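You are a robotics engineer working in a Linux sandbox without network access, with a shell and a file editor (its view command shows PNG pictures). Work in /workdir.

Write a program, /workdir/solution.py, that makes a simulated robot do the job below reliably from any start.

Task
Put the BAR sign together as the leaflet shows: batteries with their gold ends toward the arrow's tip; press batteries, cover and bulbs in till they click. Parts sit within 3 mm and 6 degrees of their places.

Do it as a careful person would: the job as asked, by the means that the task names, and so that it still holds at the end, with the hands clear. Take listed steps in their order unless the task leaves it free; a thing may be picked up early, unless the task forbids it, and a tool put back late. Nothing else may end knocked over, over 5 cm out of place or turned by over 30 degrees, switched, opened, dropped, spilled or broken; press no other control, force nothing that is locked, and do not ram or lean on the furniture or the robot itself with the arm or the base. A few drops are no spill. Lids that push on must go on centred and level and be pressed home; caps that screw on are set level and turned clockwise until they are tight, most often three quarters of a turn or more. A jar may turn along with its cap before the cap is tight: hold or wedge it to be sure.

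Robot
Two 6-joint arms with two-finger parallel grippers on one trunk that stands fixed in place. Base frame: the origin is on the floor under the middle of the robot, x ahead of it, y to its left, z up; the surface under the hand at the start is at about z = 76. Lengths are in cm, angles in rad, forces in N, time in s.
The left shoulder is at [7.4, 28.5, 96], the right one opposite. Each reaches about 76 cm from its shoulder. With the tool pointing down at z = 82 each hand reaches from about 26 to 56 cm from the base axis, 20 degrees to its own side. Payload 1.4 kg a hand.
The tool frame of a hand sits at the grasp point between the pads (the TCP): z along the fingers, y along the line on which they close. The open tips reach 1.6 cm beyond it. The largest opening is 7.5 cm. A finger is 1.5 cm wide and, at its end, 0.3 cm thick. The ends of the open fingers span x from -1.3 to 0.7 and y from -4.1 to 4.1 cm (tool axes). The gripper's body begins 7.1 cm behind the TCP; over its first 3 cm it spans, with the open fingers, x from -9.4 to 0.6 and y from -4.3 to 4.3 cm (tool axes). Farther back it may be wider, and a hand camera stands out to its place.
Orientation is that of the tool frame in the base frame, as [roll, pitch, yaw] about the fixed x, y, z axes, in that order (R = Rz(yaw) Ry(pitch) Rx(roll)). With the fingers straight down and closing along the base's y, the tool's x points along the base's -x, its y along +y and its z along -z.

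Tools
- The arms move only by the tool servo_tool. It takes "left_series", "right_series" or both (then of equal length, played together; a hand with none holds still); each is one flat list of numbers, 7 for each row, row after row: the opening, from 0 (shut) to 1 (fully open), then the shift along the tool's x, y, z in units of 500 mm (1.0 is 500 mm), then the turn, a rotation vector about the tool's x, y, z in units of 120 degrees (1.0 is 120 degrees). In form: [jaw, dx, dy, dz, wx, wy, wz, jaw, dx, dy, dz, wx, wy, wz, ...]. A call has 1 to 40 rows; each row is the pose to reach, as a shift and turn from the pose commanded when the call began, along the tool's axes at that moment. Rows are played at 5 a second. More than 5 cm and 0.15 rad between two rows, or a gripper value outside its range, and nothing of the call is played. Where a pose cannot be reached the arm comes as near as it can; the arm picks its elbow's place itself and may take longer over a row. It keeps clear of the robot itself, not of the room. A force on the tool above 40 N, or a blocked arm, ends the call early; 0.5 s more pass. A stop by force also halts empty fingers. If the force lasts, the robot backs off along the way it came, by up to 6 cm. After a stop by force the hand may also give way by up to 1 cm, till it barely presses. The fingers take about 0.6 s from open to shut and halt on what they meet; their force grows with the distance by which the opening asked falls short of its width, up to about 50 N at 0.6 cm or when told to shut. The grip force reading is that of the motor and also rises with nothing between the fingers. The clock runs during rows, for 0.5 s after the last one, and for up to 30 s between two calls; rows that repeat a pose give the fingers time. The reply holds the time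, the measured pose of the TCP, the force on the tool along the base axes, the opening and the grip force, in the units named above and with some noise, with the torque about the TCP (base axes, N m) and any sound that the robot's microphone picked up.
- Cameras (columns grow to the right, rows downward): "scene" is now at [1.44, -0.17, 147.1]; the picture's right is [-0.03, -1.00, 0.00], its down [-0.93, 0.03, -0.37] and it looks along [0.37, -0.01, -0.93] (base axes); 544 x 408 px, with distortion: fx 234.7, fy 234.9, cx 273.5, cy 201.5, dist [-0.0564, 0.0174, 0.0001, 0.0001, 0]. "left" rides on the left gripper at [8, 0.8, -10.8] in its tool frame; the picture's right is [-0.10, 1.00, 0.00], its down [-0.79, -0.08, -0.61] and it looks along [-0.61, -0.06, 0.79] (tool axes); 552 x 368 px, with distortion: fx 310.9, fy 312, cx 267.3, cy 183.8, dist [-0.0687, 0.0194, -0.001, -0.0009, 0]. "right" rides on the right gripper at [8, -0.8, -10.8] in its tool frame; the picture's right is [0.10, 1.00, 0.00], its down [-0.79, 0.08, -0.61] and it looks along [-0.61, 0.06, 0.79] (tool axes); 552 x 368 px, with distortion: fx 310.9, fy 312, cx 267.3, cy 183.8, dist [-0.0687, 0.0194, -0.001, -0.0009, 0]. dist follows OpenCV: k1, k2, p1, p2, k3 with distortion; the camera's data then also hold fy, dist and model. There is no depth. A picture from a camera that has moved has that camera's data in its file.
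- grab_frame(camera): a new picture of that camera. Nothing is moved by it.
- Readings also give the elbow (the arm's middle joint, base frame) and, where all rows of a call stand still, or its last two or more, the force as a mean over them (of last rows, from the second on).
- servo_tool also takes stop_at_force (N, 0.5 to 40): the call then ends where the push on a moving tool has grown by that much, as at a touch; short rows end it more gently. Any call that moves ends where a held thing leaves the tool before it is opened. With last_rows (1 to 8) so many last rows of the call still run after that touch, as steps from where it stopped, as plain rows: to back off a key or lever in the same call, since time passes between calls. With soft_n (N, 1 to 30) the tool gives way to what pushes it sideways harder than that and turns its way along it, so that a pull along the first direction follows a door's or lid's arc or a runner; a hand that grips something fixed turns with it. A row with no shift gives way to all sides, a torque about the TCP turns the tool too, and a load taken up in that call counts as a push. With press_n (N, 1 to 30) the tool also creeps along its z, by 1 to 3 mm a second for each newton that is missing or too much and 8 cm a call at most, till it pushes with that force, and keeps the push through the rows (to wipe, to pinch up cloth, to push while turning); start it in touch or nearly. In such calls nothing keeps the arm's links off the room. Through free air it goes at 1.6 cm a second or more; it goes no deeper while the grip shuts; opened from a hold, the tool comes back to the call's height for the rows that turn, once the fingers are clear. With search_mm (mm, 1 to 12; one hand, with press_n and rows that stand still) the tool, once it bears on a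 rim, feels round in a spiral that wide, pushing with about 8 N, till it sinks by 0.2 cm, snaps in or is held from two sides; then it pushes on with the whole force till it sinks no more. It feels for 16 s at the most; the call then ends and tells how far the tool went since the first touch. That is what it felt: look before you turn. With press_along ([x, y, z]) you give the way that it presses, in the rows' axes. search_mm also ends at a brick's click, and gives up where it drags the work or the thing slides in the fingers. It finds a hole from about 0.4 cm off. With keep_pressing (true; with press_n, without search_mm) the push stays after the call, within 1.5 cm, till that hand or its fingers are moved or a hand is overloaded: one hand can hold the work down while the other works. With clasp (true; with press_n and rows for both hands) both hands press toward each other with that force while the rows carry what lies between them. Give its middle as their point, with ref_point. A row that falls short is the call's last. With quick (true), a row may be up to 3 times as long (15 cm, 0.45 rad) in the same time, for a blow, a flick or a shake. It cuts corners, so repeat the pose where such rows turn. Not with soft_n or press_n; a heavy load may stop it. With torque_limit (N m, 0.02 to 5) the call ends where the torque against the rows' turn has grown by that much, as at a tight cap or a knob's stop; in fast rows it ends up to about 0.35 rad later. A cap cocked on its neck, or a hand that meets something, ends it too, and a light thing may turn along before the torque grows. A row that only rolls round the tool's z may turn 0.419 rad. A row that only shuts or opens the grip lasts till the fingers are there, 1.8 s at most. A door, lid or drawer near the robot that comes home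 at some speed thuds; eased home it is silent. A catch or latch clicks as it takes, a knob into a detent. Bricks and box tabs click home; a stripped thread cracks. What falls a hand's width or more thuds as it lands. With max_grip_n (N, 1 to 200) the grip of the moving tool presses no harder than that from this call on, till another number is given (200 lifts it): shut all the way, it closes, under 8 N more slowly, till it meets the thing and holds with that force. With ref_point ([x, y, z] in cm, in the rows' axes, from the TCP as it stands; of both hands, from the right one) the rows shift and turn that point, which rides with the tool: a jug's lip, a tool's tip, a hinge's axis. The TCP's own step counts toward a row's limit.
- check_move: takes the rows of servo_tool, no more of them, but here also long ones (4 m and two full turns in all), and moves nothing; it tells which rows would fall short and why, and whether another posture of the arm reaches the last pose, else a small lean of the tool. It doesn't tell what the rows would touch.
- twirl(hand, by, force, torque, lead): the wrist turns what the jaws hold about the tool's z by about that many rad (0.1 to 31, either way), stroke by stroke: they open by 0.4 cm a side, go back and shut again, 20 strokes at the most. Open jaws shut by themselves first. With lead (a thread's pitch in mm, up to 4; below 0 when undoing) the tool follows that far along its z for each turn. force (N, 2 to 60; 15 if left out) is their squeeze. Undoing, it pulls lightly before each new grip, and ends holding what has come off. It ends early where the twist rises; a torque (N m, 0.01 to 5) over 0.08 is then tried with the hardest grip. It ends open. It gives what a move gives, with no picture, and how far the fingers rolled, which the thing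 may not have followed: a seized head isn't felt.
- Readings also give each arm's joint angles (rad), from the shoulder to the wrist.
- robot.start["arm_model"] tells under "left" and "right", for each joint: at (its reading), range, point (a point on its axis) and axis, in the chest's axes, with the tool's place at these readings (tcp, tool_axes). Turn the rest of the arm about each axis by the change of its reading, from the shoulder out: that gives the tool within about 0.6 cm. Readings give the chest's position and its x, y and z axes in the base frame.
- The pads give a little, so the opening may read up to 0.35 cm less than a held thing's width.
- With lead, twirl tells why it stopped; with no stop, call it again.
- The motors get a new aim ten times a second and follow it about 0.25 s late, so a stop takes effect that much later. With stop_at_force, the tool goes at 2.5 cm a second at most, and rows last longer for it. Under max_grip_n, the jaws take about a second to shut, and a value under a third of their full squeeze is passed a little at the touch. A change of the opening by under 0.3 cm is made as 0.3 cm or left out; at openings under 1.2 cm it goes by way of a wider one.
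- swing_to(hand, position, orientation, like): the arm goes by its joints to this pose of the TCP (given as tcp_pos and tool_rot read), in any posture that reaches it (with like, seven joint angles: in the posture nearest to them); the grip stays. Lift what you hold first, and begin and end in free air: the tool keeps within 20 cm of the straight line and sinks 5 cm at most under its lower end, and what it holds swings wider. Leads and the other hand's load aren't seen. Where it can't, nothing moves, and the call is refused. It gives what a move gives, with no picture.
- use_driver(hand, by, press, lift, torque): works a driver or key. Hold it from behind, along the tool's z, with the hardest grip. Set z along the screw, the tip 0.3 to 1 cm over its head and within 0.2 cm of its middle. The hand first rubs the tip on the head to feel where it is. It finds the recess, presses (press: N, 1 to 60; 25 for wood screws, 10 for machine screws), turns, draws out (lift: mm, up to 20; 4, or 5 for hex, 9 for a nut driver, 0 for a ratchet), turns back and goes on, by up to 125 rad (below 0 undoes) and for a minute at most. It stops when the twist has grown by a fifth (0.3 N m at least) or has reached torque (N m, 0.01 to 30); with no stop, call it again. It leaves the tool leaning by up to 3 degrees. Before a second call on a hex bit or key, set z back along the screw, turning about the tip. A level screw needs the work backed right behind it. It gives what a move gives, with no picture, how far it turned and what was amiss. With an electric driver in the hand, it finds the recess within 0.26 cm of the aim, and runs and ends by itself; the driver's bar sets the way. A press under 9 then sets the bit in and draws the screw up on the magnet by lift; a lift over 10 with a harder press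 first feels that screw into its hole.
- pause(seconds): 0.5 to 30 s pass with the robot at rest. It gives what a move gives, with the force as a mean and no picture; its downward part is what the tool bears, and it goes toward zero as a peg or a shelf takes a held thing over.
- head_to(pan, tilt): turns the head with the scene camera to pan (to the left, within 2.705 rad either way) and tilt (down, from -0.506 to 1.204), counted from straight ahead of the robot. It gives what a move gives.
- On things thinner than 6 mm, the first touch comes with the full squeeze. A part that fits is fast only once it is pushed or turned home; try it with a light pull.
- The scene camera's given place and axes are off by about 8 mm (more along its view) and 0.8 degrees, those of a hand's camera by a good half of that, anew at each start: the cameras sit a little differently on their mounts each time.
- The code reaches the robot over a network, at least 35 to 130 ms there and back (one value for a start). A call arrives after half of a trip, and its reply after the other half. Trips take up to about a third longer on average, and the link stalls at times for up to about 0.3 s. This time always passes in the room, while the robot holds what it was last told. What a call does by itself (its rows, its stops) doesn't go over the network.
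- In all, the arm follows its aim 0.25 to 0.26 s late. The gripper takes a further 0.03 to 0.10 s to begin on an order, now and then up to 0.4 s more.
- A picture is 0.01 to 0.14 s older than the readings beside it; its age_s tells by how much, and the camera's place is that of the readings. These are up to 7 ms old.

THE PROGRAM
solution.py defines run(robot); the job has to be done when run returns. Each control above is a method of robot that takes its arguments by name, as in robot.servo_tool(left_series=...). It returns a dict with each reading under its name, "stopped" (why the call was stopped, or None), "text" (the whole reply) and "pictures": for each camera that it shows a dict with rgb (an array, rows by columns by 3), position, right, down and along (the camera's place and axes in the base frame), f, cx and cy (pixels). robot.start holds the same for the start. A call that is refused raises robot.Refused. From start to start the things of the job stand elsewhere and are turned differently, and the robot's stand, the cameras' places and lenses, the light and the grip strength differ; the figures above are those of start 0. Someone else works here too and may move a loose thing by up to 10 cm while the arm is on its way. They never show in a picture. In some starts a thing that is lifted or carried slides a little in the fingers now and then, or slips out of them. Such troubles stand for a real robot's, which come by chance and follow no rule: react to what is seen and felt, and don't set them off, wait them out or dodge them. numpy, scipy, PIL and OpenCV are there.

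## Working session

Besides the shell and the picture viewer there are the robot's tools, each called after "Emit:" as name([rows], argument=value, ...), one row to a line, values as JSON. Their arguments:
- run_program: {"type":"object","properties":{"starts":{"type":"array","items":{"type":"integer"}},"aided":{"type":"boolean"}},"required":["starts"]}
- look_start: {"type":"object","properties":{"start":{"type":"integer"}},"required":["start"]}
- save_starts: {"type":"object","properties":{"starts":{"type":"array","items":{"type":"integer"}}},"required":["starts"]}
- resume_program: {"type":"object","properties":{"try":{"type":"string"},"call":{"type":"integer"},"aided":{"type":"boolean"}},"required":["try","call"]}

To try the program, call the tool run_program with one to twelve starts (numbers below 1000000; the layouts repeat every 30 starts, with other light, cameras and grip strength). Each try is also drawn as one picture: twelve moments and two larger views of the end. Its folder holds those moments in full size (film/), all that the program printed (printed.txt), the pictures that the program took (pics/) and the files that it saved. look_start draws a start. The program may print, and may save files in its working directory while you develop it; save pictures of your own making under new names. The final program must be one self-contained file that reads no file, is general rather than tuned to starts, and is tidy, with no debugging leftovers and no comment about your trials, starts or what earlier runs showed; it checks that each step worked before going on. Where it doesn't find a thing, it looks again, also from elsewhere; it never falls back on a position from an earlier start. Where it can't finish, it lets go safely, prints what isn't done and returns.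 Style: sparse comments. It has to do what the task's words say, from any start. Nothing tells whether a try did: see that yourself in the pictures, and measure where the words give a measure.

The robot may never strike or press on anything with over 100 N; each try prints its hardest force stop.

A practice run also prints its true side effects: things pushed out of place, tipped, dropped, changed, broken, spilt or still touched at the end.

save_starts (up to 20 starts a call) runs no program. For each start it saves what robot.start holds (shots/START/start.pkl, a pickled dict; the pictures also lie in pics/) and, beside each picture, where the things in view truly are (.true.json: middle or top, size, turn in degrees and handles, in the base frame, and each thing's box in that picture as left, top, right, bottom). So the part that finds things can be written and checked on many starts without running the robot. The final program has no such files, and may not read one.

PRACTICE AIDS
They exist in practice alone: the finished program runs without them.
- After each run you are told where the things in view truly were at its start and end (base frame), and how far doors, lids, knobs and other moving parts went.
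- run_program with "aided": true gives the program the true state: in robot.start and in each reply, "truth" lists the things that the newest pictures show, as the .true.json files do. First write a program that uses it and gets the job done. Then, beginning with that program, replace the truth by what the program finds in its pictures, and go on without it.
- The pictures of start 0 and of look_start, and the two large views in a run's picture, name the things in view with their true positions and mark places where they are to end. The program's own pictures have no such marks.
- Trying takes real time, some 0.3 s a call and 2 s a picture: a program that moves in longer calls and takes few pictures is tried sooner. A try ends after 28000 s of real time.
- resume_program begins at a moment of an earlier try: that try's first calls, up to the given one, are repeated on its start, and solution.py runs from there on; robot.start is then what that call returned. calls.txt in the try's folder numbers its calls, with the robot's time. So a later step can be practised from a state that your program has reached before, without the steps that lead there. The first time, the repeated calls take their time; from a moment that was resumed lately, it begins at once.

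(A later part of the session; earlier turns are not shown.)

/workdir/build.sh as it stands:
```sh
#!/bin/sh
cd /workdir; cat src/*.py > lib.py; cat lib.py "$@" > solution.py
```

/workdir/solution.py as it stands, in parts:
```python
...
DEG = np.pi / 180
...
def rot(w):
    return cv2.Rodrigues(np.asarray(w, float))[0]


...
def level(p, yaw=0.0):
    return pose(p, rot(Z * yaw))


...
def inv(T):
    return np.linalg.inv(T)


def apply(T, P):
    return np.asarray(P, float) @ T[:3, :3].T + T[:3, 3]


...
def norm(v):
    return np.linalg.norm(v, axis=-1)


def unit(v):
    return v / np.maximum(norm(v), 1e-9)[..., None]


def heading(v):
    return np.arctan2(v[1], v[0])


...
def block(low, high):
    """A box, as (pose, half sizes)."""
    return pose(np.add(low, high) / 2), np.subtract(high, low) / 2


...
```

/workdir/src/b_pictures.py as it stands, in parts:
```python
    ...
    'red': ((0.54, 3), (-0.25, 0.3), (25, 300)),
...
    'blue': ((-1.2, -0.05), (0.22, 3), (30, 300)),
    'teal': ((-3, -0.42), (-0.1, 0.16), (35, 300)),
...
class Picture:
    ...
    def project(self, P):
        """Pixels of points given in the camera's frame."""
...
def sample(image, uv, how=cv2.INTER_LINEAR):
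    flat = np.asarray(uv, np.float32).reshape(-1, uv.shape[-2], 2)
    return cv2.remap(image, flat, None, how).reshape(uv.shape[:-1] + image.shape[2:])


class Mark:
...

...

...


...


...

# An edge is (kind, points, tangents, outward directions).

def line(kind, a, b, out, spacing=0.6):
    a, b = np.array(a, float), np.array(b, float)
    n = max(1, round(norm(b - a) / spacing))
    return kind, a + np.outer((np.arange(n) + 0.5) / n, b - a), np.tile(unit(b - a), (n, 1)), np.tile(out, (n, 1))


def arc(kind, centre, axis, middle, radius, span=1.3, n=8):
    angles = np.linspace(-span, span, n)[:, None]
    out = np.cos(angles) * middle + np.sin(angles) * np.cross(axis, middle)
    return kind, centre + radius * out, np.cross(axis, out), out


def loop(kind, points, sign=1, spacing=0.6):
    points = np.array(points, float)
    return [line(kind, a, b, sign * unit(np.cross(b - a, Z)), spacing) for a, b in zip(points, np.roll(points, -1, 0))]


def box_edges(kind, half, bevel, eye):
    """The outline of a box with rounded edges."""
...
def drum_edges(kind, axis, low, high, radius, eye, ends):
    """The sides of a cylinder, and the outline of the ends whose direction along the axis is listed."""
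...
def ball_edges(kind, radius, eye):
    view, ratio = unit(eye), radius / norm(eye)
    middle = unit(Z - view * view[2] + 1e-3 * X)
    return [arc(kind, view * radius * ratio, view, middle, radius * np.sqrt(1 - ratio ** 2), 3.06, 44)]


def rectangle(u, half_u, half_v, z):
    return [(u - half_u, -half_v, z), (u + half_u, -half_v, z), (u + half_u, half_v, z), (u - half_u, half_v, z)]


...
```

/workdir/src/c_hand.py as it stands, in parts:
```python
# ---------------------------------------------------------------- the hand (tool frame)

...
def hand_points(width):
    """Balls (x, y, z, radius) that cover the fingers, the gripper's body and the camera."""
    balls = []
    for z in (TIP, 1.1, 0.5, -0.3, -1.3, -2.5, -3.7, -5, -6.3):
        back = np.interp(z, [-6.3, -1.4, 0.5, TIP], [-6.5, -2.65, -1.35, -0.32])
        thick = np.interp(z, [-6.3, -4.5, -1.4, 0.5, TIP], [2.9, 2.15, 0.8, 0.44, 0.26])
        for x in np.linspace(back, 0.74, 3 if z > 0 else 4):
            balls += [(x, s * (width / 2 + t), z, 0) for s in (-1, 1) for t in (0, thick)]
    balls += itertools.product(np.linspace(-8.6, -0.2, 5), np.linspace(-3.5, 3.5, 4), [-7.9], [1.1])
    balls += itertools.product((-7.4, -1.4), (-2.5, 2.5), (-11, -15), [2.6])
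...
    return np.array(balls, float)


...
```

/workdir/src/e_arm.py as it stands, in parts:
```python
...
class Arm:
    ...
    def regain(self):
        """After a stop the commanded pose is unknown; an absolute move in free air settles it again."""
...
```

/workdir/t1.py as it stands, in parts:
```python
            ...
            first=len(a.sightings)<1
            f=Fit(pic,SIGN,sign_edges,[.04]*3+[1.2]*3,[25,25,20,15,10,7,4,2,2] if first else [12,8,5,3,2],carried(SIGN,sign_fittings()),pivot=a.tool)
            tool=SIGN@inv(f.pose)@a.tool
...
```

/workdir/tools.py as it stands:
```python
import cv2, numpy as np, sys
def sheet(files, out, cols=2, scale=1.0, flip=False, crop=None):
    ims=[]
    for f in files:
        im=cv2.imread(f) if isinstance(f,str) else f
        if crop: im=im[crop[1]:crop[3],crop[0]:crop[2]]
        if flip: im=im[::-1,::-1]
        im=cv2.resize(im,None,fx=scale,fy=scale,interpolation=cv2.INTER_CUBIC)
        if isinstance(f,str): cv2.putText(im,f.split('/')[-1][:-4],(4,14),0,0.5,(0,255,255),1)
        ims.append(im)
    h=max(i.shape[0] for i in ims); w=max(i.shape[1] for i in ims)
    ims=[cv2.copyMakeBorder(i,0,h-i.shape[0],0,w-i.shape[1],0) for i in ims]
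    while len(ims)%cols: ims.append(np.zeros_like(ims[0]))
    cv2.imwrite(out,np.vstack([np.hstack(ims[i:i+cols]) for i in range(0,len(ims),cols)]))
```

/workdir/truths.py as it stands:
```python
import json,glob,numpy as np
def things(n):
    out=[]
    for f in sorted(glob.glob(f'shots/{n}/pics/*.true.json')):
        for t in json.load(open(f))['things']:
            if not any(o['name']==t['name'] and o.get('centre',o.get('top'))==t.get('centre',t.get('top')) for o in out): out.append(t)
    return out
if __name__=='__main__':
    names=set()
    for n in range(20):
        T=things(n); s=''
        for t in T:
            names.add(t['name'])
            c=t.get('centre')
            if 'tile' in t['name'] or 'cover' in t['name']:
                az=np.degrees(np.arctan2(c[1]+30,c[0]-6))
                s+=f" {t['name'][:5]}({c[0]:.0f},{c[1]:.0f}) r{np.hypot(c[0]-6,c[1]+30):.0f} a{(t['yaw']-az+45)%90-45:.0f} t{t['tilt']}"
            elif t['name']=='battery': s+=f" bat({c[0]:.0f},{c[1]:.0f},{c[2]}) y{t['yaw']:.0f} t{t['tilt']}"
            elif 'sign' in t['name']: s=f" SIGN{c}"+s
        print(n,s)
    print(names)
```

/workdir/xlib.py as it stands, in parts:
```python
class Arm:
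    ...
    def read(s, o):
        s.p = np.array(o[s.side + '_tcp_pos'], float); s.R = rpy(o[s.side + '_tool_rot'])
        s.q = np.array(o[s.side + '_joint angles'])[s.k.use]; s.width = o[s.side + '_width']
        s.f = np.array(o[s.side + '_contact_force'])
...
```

```bash
cd /workdir
python3 - <<'E'
s=open('src/c_kit.py').read()
hand=s[s.index('# ---------------------------------------------------------------- the hand (tool'):]
hand=hand.replace("balls += [(8.3, 0, -11.2, 2.3), (9.6, 0, -13, 2.3), (4.5, 0, -12.5, 2.3)]","balls += [(8.5, y, -11.45, 1.75) for y in (-0.85, 0.85)] + [(6, 0, -12.5, 1.75), (3, 0, -12.5, 1.75)]")
open('src/c_hand.py','w').write(hand)
E
rm src/c_kit.py; mv src/d_arm.py src/e_arm.py
cat > src/d_kit.py <<'E'
# ---------------------------------------------------------------- the kit
# The sign's frame: x toward the arrow's tip, y toward the letters' tops, z up from the board.

TABLE, BOARD_HEIGHT, TRAY_TOP = 76.0, 1.2, 1.8
FACE, RIM, FRAME_TOP, SOCKET_TOP, HOLDER_TOP = 1.9, 2.69, 2.456, 3.135, 3.28
OUTLINE = np.array([(-17.6, -7.08), (7.7, -7.08), (7.7, -11.02), (18.12, 0), (7.7, 11.02), (7.7, 7.08), (-17.6, 7.08)])
HOLDER, SLOTS = -13.27, (1.49, -1.49)
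FRAMES = {'B': -5.8, 'A': -0.41, 'R': 4.99}
SOCKETS = {'white': [(0, 5), (10.2, 0), (0, -5)], 'yellow': [(9.6, 6), (-8.5, 5), (15, 0), (9.6, -6), (-8.5, -5)]}
ALL_SOCKETS = SOCKETS['white'] + SOCKETS['yellow']
LETTERS = {
    'B': [[(-1.16, 0.12), (0.32, 0.12), (0.72, 0.34), (0.91, 0.78), (0.91, 1.16), (0.72, 1.6), (0.32, 1.8), (-1.16, 1.8),
           (-1.16, -1.8), (0.42, -1.8), (0.93, -1.55), (1.15, -1.12), (1.15, -0.58), (0.93, -0.15), (0.32, 0.12)]],
    'A': [[(-1.26, -1.81), (0, 1.81), (1.26, -1.81)], [(-0.86, -0.71), (0.86, -0.71)]],
    'R': [[(-1.15, -1.84), (-1.15, 1.8), (0.41, 1.8), (0.88, 1.57), (1.1, 1.11), (1.1, 0.61), (0.88, 0.17), (0.41, -0.08),
           (-1.15, -0.08)], [(0.05, -0.08), (1.15, -1.84)]],
}


def grid(*values):
    return np.array(list(itertools.product(*values)), float)


def tube(axis, heights, radius, n=8):
    """Points on a cylinder, and their normals."""
    out = np.array([rot(axis * angle) @ Y for angle in np.arange(n) * 2 * np.pi / n])
    return np.vstack([h * axis + radius * out for h in heights]), np.tile(out, (len(heights), 1))


def box_marks(colour, half):
    sides, rim = [], []
    for k, a, t in itertools.product(range(3), (-1, 1), (-0.6, 0, 0.6)):
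        along, first, second = np.roll(np.eye(3), -k, 0) * [[1], [a], [1]]
        sides += [((along * t + first + second * u) * half, first) for u in (-0.5, 0.5)]
        for b, angle in itertools.product((-1, 1), (0.3, 0.785, 1.27)):
            rim.append(((along * t + first + b * second) * half, first * np.cos(angle) + b * second * np.sin(angle)))
    return [Mark('on', colour, *zip(*sides)), Mark('around', colour, *zip(*rim))]


class Board:
    """The green mat with the bulbs' tray. Its origin is the middle of its top."""
    colour, half = 'green', np.array([38.5, 15.0, BOARD_HEIGHT / 2])
    tray = block((13, -14.3, 0), (37, -3.1, TRAY_TOP))
    holes = grid((16, 22, 28, 34), (-11.6, -5.8), [TRAY_TOP])
    solid = [block(-half * (1, 1, 2), half * (1, 1, 0)), tray]

    def __init__(self):
        _, inside, _, out = (np.vstack(column) for column in zip(*loop('', rectangle(0, 38.5, 15, 0), 1, 3)))
        tray = grid(np.linspace(14, 36, 6), (-13, -8.7, -4), [TRAY_TOP])
        self.marks = [Mark('on', 'green', inside - 0.9 * out, Z), Mark('off', 'green', inside + 0.9 * out, Z),
                      Mark('on', 'green', inside - 2.5 * out, Z), Mark('off', 'green', tray, Z)]

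    def edges(self, eye):
        return loop('green', rectangle(0, 38.5, 15, 0), 1, 1.2)


class Sign:
    colour = 'red'

    def __init__(self):
        self.fittings = [block((u - 0.9, v - 0.9, FACE), (u + 0.9, v + 0.9, SOCKET_TOP)) for u, v in ALL_SOCKETS]
        self.fittings += [block((u - 0.2, -2.6, FACE), (u + 0.2, 2.6, HOLDER_TOP)) for u in (HOLDER - 2.76, HOLDER + 2.76)]
        for a, b in zip(OUTLINE, np.roll(OUTLINE, -1, 0)):
            wall = level(np.r_[(a + b) / 2, RIM / 2], heading(b - a))
            self.fittings.append((wall, np.array([norm(b - a) / 2, 0.08, RIM / 2])))
        self.solid = self.fittings + [block((-17.6, -7.08, 0), (10, 7.08, FACE)), block((-8.45, -3.14, 0), (7.63, 3.14, FRAME_TOP)),
                                      block((HOLDER - 2.96, -2.6, 0), (HOLDER + 2.96, 2.6, 2.06)),
                                      (level((12.5, 0, FACE / 2), np.pi / 4), np.array([3.9, 3.9, FACE / 2]))]
        self.solid += [block((HOLDER + u - 0.25, -2.55, 0), (HOLDER + u + 0.25, 2.55, 2.85)) for u in (-1.6, 1.6)]
        _, rim, _, out = (np.vstack(column) for column in zip(*loop('', np.c_[OUTLINE, np.full(7, FACE)], 1, 1.5)))
        sockets = np.c_[ALL_SOCKETS, np.full(8, 2.6)]
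        holder = grid(HOLDER + np.array([-2, 0, 2]), (-1.8, 0, 1.8), [2.3])
        self.marks = [Mark('on', 'red', rim - 1.1 * out + 0.3 * Z, Z), Mark('off', 'red', rim + 1.1 * out + 0.5 * Z, Z),
                      Mark('off', 'red', np.vstack([sockets, holder]), Z)]

    def edges(self, eye):
        edges = loop('ridge', np.c_[OUTLINE, np.full(7, RIM)])
        edges += loop('bright', rectangle(FRAMES['A'], 8.04, 3.14, FRAME_TOP))
        for u in FRAMES.values():
            edges += loop('bright', rectangle(u, 2.235, 2.736, FRAME_TOP), -1)
        for u, v in ALL_SOCKETS:
            near = unit(np.array([eye[0] - u, eye[1] - v, 0]))
            edges += [arc('on red', np.array([u, v, FACE]), Z, near, 0.966),
                      arc('on red', np.array([u, v, SOCKET_TOP]), Z, -near, 0.966),
                      arc('hole', np.array([u, v, SOCKET_TOP]), Z, -near, 0.62, n=6)]
        for s in (-1, 1):
            z = FACE if s * eye[1] > 2.59 else 2.06
            edges.append(line('on red', (HOLDER - 2.5, s * 2.59, z), (HOLDER + 2.5, s * 2.59, z), s * Y))
            z = FACE if s * (eye[0] - HOLDER) > 2.96 else HOLDER_TOP
            edges.append(line('on red', (HOLDER + s * 2.96, -2.5, z), (HOLDER + s * 2.96, 2.5, z), s * X))
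        return edges


class Part:
    """A loose part. rests are the ways it can lie on a surface; twins are the turns that leave it looking the same."""
    pose, sure, fitted = None, False, False
    twins = [np.eye(4)]

    @property
    def solid(self):
        return [(np.eye(4), self.half)]

    @property
    def rests(self):
        return [level(Z * self.half[2], yaw) for yaw in np.arange(16) * np.pi / 8]

    @property
    def hull(self):
        return np.vstack([apply(B, grid(*[(-1, 0, 1)] * 3) * half) for B, half in self.solid])


class Battery(Part):
    """Its x axis points to the gold end."""
    name, colour, half = 'battery', 'blue', np.array([2.5, 0.715, 0.715])

    def __init__(self):
        rim, out = tube(X, (-2, -0.8, 0.5), 0.715, 16)
        self.marks = [Mark('on', 'blue', *tube(X, (-2.1, -1.3, -0.4, 0.5), 0.6)), Mark('around', 'blue', rim, out),
                      Mark('off', 'blue', [(-3.4, 0, 0), (1.6, 0, 0.5), (2, 0, 0.5)], Z, 0.5),
                      Mark('on', 'gold', *tube(X, (1.4, 1.9), 0.5), 0.4)]

    def edges(self, eye):
        band = arc('blue', 0.96 * X, X, unit(eye * (0, 1, 1)), 0.715, 1.1)[:3] + (np.tile(X, (8, 1)),)
        return (drum_edges('blue', X, -2.5, 0.96, 0.715, eye, [-1]) + [band] +
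                drum_edges('crease', X, 0.96, 2.31, 0.715, eye, [1]))


class Cover(Part):
    name, colour, half = 'cover', 'black', np.array([3.33, 2.95, 1.04])
    twins = [np.eye(4), level((0, 0, 0), np.pi)]

    def __init__(self):
        self.marks = box_marks('black', self.half)

    def edges(self, eye):
        return box_edges('black', self.half, 0.04, eye)


class Tile(Part):
    half = np.array([2.2, 2.7, 0.86])
    solid = [block(-half, half + 0.25 * Z)]

    def __init__(self, letter, colour):
        self.name, self.colour = 'tile ' + letter, colour
        strokes = [(np.r_[a, 0.82], np.r_[b, 0.82]) for stroke in LETTERS[letter] for a, b in zip(stroke, stroke[1:])]
        spine = np.vstack([line('', a, b, Z, 0.1)[1] for a, b in strokes])
        sides = [line('', a, b, s * unit(np.cross(b - a, Z)), 0.3)[1:] for a, b in strokes for s in (-1, 1)]
        P, along, out = (np.vstack(column) for column in zip(*sides))
        alone = norm((P + 0.5 * out)[:, None] - spine).min(1) > 0.44
        self.flanks = P[alone], along[alone], out[alone]
        bare = grid(np.linspace(-1.85, 1.85, 7), np.linspace(-2.35, 2.35, 8), [0.86])
        bare = bare[norm(bare[:, None] - spine).min(1) > 0.55]
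        faces, rim = box_marks(colour, self.half - 0.05)
        upright = np.abs(faces.normals[:, 2]) < 0.5
        self.marks = [Mark('on', colour, bare, Z), Mark('off', colour, spine[::4] + 0.1 * Z, Z), rim,
                      Mark('on', colour, faces.points[upright], faces.normals[upright], 0.4)]

    def edges(self, eye):
        edges = box_edges(self.colour, self.half, 0.2, eye)
        if eye[2] > 2:
            P, along, flat = self.flanks
            out = unit(np.cross(along, eye - P))
            out *= np.sign((out * flat).sum(1))[:, None]
            out = np.where(out[:, 2:] < 0, flat, out)
            edges.append(('bright' if self.colour == 'teal' else 'hole', P + 0.295 * out, along, out))
        return edges


class Bulb(Part):
    """Its origin is the globe's centre; the stem points along -z."""
    COLLAR, FOOT = -1.77, -2.82
    half = np.array([1.25, 1.25, -FOOT])
    solid = [block((-1.1, -1.1, -1.1), (1.1, 1.1, 1.25)), block((-0.7, -0.7, FOOT), (0.7, 0.7, -1.1))]
    rests = [level(Z * -FOOT)] + [level(Z * 1.25, yaw) @ pose(R=rot(Y * 76 * DEG)) for yaw in np.arange(12) * np.pi / 6]
    twins = [level((0, 0, 0), yaw) for yaw in np.arange(24) * np.pi / 12]

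    def __init__(self, colour):
        self.name, self.colour = colour + ' bulb', colour
        out = np.array([rot(Z * 2.4 * i) @ rot(Y * np.arccos(1 - (i + 0.5) / 40)) @ Z for i in range(80)])
        self.marks = [Mark('on', colour, 1.1 * out[:64:2], out[:64:2]), Mark('around', colour, 1.25 * out, out),
                      Mark('on', 'black', *tube(Z, [-1.55], 0.85, 12), 0.3)]

    def edges(self, eye):
        edges = drum_edges('black', Z, self.COLLAR, -1.15, 0.87, eye, [-1])
        edges += drum_edges('crease', Z, self.FOOT, self.COLLAR - 0.3, 0.57, eye, [-1])
        shown = [norm(np.cross(e[1], unit(e[1] - eye))) > 1.35 for e in edges]
        return ball_edges(self.colour, 1.25, eye) + [(e[0],) + tuple(a[m] for a in e[1:]) for e, m in zip(edges, shown)]


E
python3 - <<'E'
s=open('/workdir/src/b_pictures.py').read()
s=s.replace("    'blue':","    'green': ((-0.55, -0.14), (-0.35, -0.04), (25, 220)),\n    'blue':")
s=s.replace("# An edge is (kind",'''class Mark:
    """Points of a model that show a colour ('on'), that do not ('off'), or beyond whose outline it ends ('around')."""

    def __init__(self, kind, colour, points, normals, weight=1.0):
        self.kind, self.colour, self.weight = kind, colour, weight
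        self.points = np.array(points, float)
        self.normals = np.broadcast_to(normals, self.points.shape)

    def match(self, pic, T):
        turn = T[:, :3, :3].transpose(0, 2, 1)
        P, normals = self.points @ turn + T[:, None, :3, 3], self.normals @ turn
        facing = -(unit(P) * normals).sum(-1)
        weight = np.clip(facing, 0, 0.5) + 1e-6
        if self.kind == 'around':
            P, weight = P + normals * (0.15 + 1.6 * P[..., 2:] / pic.focal[0]), np.exp(-(facing / 0.25) ** 2) + 1e-6
        uv = pic.project(P)
        match, free = sample(pic.colour(self.colour), uv), sample(pic.free, uv)
        match = free * (match if self.kind == 'on' else 1 - match) + (1 - free) * 0.5
        return (match * weight).sum(1) / weight.sum(1)


def likeness(pic, shape, poses):
    """How well the picture shows the shape at each pose, from 0 to 1."""
    T = inv(pic.place) @ poses
    matches = [np.concatenate([mark.match(pic, T[i:i + 2000]) for i in range(0, len(T), 2000)]) for mark in shape.marks]
    return np.average(matches, 0, [mark.weight for mark in shape.marks])


def climb(pic, shape, start, spread, rounds=9, crowd=70):
    """Improves a pose by random steps about the world's axes; returns its likeness and the pose."""
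    draw = np.random.default_rng(0)
    spread, best = np.array(spread, float), np.zeros(6)
    for i in range(rounds):
        steps = best + draw.normal(size=(crowd, 6)) * spread * 0.75 ** i
        steps[0] = best
        poses = np.tile(start, (crowd, 1, 1))
        poses[:, :3, :3] = Rotation.from_rotvec(steps[:, :3]).as_matrix() @ start[:3, :3]
        poses[:, :3, 3] += steps[:, 3:]
        scores = likeness(pic, shape, poses)
        order = np.argsort(0.002 * np.square(steps / (spread + 1e-9)).sum(1) - scores)
        best = steps[order[:5]].mean(0) if i < rounds - 2 else steps[order[0]]
    return scores[order[0]], poses[order[0]]


def search(pic, shape, poses, spread, most=6, apart=1.5):
    """The best of many poses, each improved, as a sorted list of (likeness, pose)."""
    if not len(poses):
        return []
    scores, found = likeness(pic, shape, poses), []
    while len(found) < most and scores.max() > 0.52:
        T = poses[scores.argmax()]
        found.append(climb(pic, shape, T, spread))
        turned = np.einsum('nij,ij->n', poses[:, :3, :3], T[:3, :3]) < 2.4
        scores[(norm(poses[:, :3, 3] - T[:3, 3]) < apart) & ~turned] = 0
    return sorted(found, key=lambda item: -item[0])


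# An edge is (kind''')
open('/workdir/src/b_pictures.py','w').write(s)
E
cd /workdir; sed -i 's/sign_edges/Sign().edges/; s/sign_fittings()/Sign().fittings/g' dev.py; ./build.sh; cat runs/007_start1/solution.py | tail -25; ls runs/00[3-7]*/pics/*scene*; grep -h "head pan" -r shots/*/ 2>/dev/null | head -0; python3 -c "
import pickle
for n in range(20):
    s=pickle.load(open(f'shots/{n}/start.pkl','rb')); print(n,s['head pan, tilt'],s['left_tcp_pos'],s['right_tcp_pos'],s['chest position'])"
```

```text
def tool(yaw, tilt): return Rz(np.radians(yaw)) @ Ry(-np.radians(tilt)) @ DOWN
def run(robot):
    log = []
    L, R = Arm(robot, 'left', log), Arm(robot, 'right', log)
    L.joint([56,14,86], tool(-15,28))
    q0, _ = L.k.ik(L.cp, L.cR, L.q)
    up = np.array([-.02,-.03,.03,.03,.02,.02])
    def come(q, n=4):
        L.play([L.k.fk(q + up * a) for a in [.5, 1, 1] + list(np.linspace(1, 0, n + 1)[1:]) + [0]])
    print('same'); 
    for i in range(6): come(q0)
    print('slow')
    for i in range(3): come(q0, 12)
    print('shift')
    p0, R0 = L.k.fk(q0)
    for i in range(10): come(L.k.ik(p0 + [.03 * i, 0, 0], R0, q0)[0])
    print('swing')
    for i in range(3):
        L.play([L.k.fk(q0 + up)] * 2)
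        o = robot.swing_to(hand='left', position=[float(a) for a in p0], orientation=[float(a) for a in Rot.from_matrix(R0).as_euler('xyz')], like=[float(a) for a in np.insert(q0, 2, 0)])
        L.read(o); L.cp, L.cR = p0, R0; print(o['t'], L.p - p0, L.q - q0)
    come(q0)
    print('descend')
    for i in range(14): L.play([(p0 - [0, 0, .1 * i], R0)] * 2)
    pickle.dump(log, open('log.pkl', 'wb'))
runs/003_start0/pics/000_scene.json
runs/003_start0/pics/000_scene.png
runs/003_start0/pics/004_scene.json
runs/003_start0/pics/004_scene.png
runs/004_start0/pics/000_scene.json
runs/004_start0/pics/000_scene.png
runs/005_start0/pics/000_scene.json
runs/005_start0/pics/000_scene.png
runs/005_start0/pics/037_scene.json
runs/005_start0/pics/037_scene.png
runs/006_start0/pics/000_scene.json
runs/006_start0/pics/000_scene.png
runs/007_start1/pics/000_scene.json
runs/007_start1/pics/000_scene.png
0 [-0.028, 1.192] [27.19, 3.06, 99.33] [20.45, -51.52, 99.15] [-0.01, -0.0, 96.01]
1 [0.073, 0.981] [26.98, 4.47, 99.28] [23.66, -48.92, 99.26] [-0.01, -0.01, 96.01]
2 [-0.045, 0.993] [27.24, 2.53, 99.3] [33.98, -31.53, 99.29] [-0.01, -0.0, 96.01]
3 [0.11, 0.862] [26.94, 4.78, 99.33] [23.54, -49.14, 99.18] [0.01, 0.0, 96.0]
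4 [-0.152, 1.0] [26.45, 7.13, 99.27] [22.01, -50.87, 101.87] [-0.0, -0.0, 95.99]
5 [-0.155, 0.929] [27.33, 1.36, 99.34] [28.33, -31.12, 99.22] [-0.01, 0.0, 95.99]
6 [-0.138, 1.007] [26.85, 5.35, 99.28] [21.18, -51.39, 99.23] [0.01, 0.01, 96.0]
7 [-0.14, 0.949] [27.37, 3.79, 99.22] [19.93, -52.24, 99.22] [-0.02, 0.01, 96.0]
8 [-0.15, 0.871] [27.23, 1.63, 99.36] [20.44, -51.7, 99.21] [-0.02, -0.02, 95.99]
9 [-0.185, 0.974] [27.27, 0.66, 99.34] [18.71, -52.59, 102.24] [-0.01, 0.02, 96.0]
10 [0.155, 0.942] [27.01, 4.25, 99.32] [23.59, -49.58, 99.13] [-0.0, 0.0, 95.99]
11 [-0.047, 1.018] [26.04, 8.13, 99.19] [22.68, -49.81, 99.16] [0.0, 0.01, 96.0]
12 [0.202, 0.789] [26.55, 6.75, 99.32] [24.05, -48.6, 99.16] [-0.02, 0.01, 96.01]
13 [-0.178, 1.028] [27.32, 1.93, 99.34] [21.88, -50.74, 99.15] [0.0, 0.01, 96.01]
14 [-0.293, 0.988] [26.98, 2.04, 99.21] [19.39, -52.6, 99.22] [-0.0, -0.01, 95.99]
15 [0.002, 0.929] [26.63, 6.52, 99.25] [23.48, -48.96, 103.26] [-0.02, 0.02, 95.99]
16 [0.127, 1.031] [26.36, 7.36, 99.27] [23.57, -49.59, 99.24] [-0.01, 0.0, 95.99]
17 [-0.183, 1.047] [26.38, 6.64, 99.28] [21.1, -51.2, 99.25] [0.01, -0.0, 96.01]
18 [0.098, 0.923] [27.05, 3.95, 99.28] [22.76, -50.25, 99.23] [0.01, 0.0, 96.01]
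19 [0.127, 0.749] [25.88, 8.96, 99.28] [23.24, -49.34, 101.26] [-0.01, 0.0, 96.0]
```

```bash
cd /workdir && ls && cat build.sh && wc -l src/*.py dev.py view.py truths.py
```

```text
ba.pkl
ba.py
bl.py
build.sh
cal.py
cam.py
col.py
dev.py
fba.py
kin.py
lib.py
pba.py
pics
runs
shots
solution.py
src
start0
t1.py
t2.py
t3.py
tools.py
truths.py
v
view.py
x.py
xlib.py
#!/bin/sh
cd /workdir; cat src/*.py > lib.py; cat lib.py "$@" > solution.py
  114 src/a_geometry.py
  263 src/b_pictures.py
   49 src/c_hand.py
  189 src/d_kit.py
  245 src/e_arm.py
   77 dev.py
   41 view.py
   21 truths.py
  999 total
```

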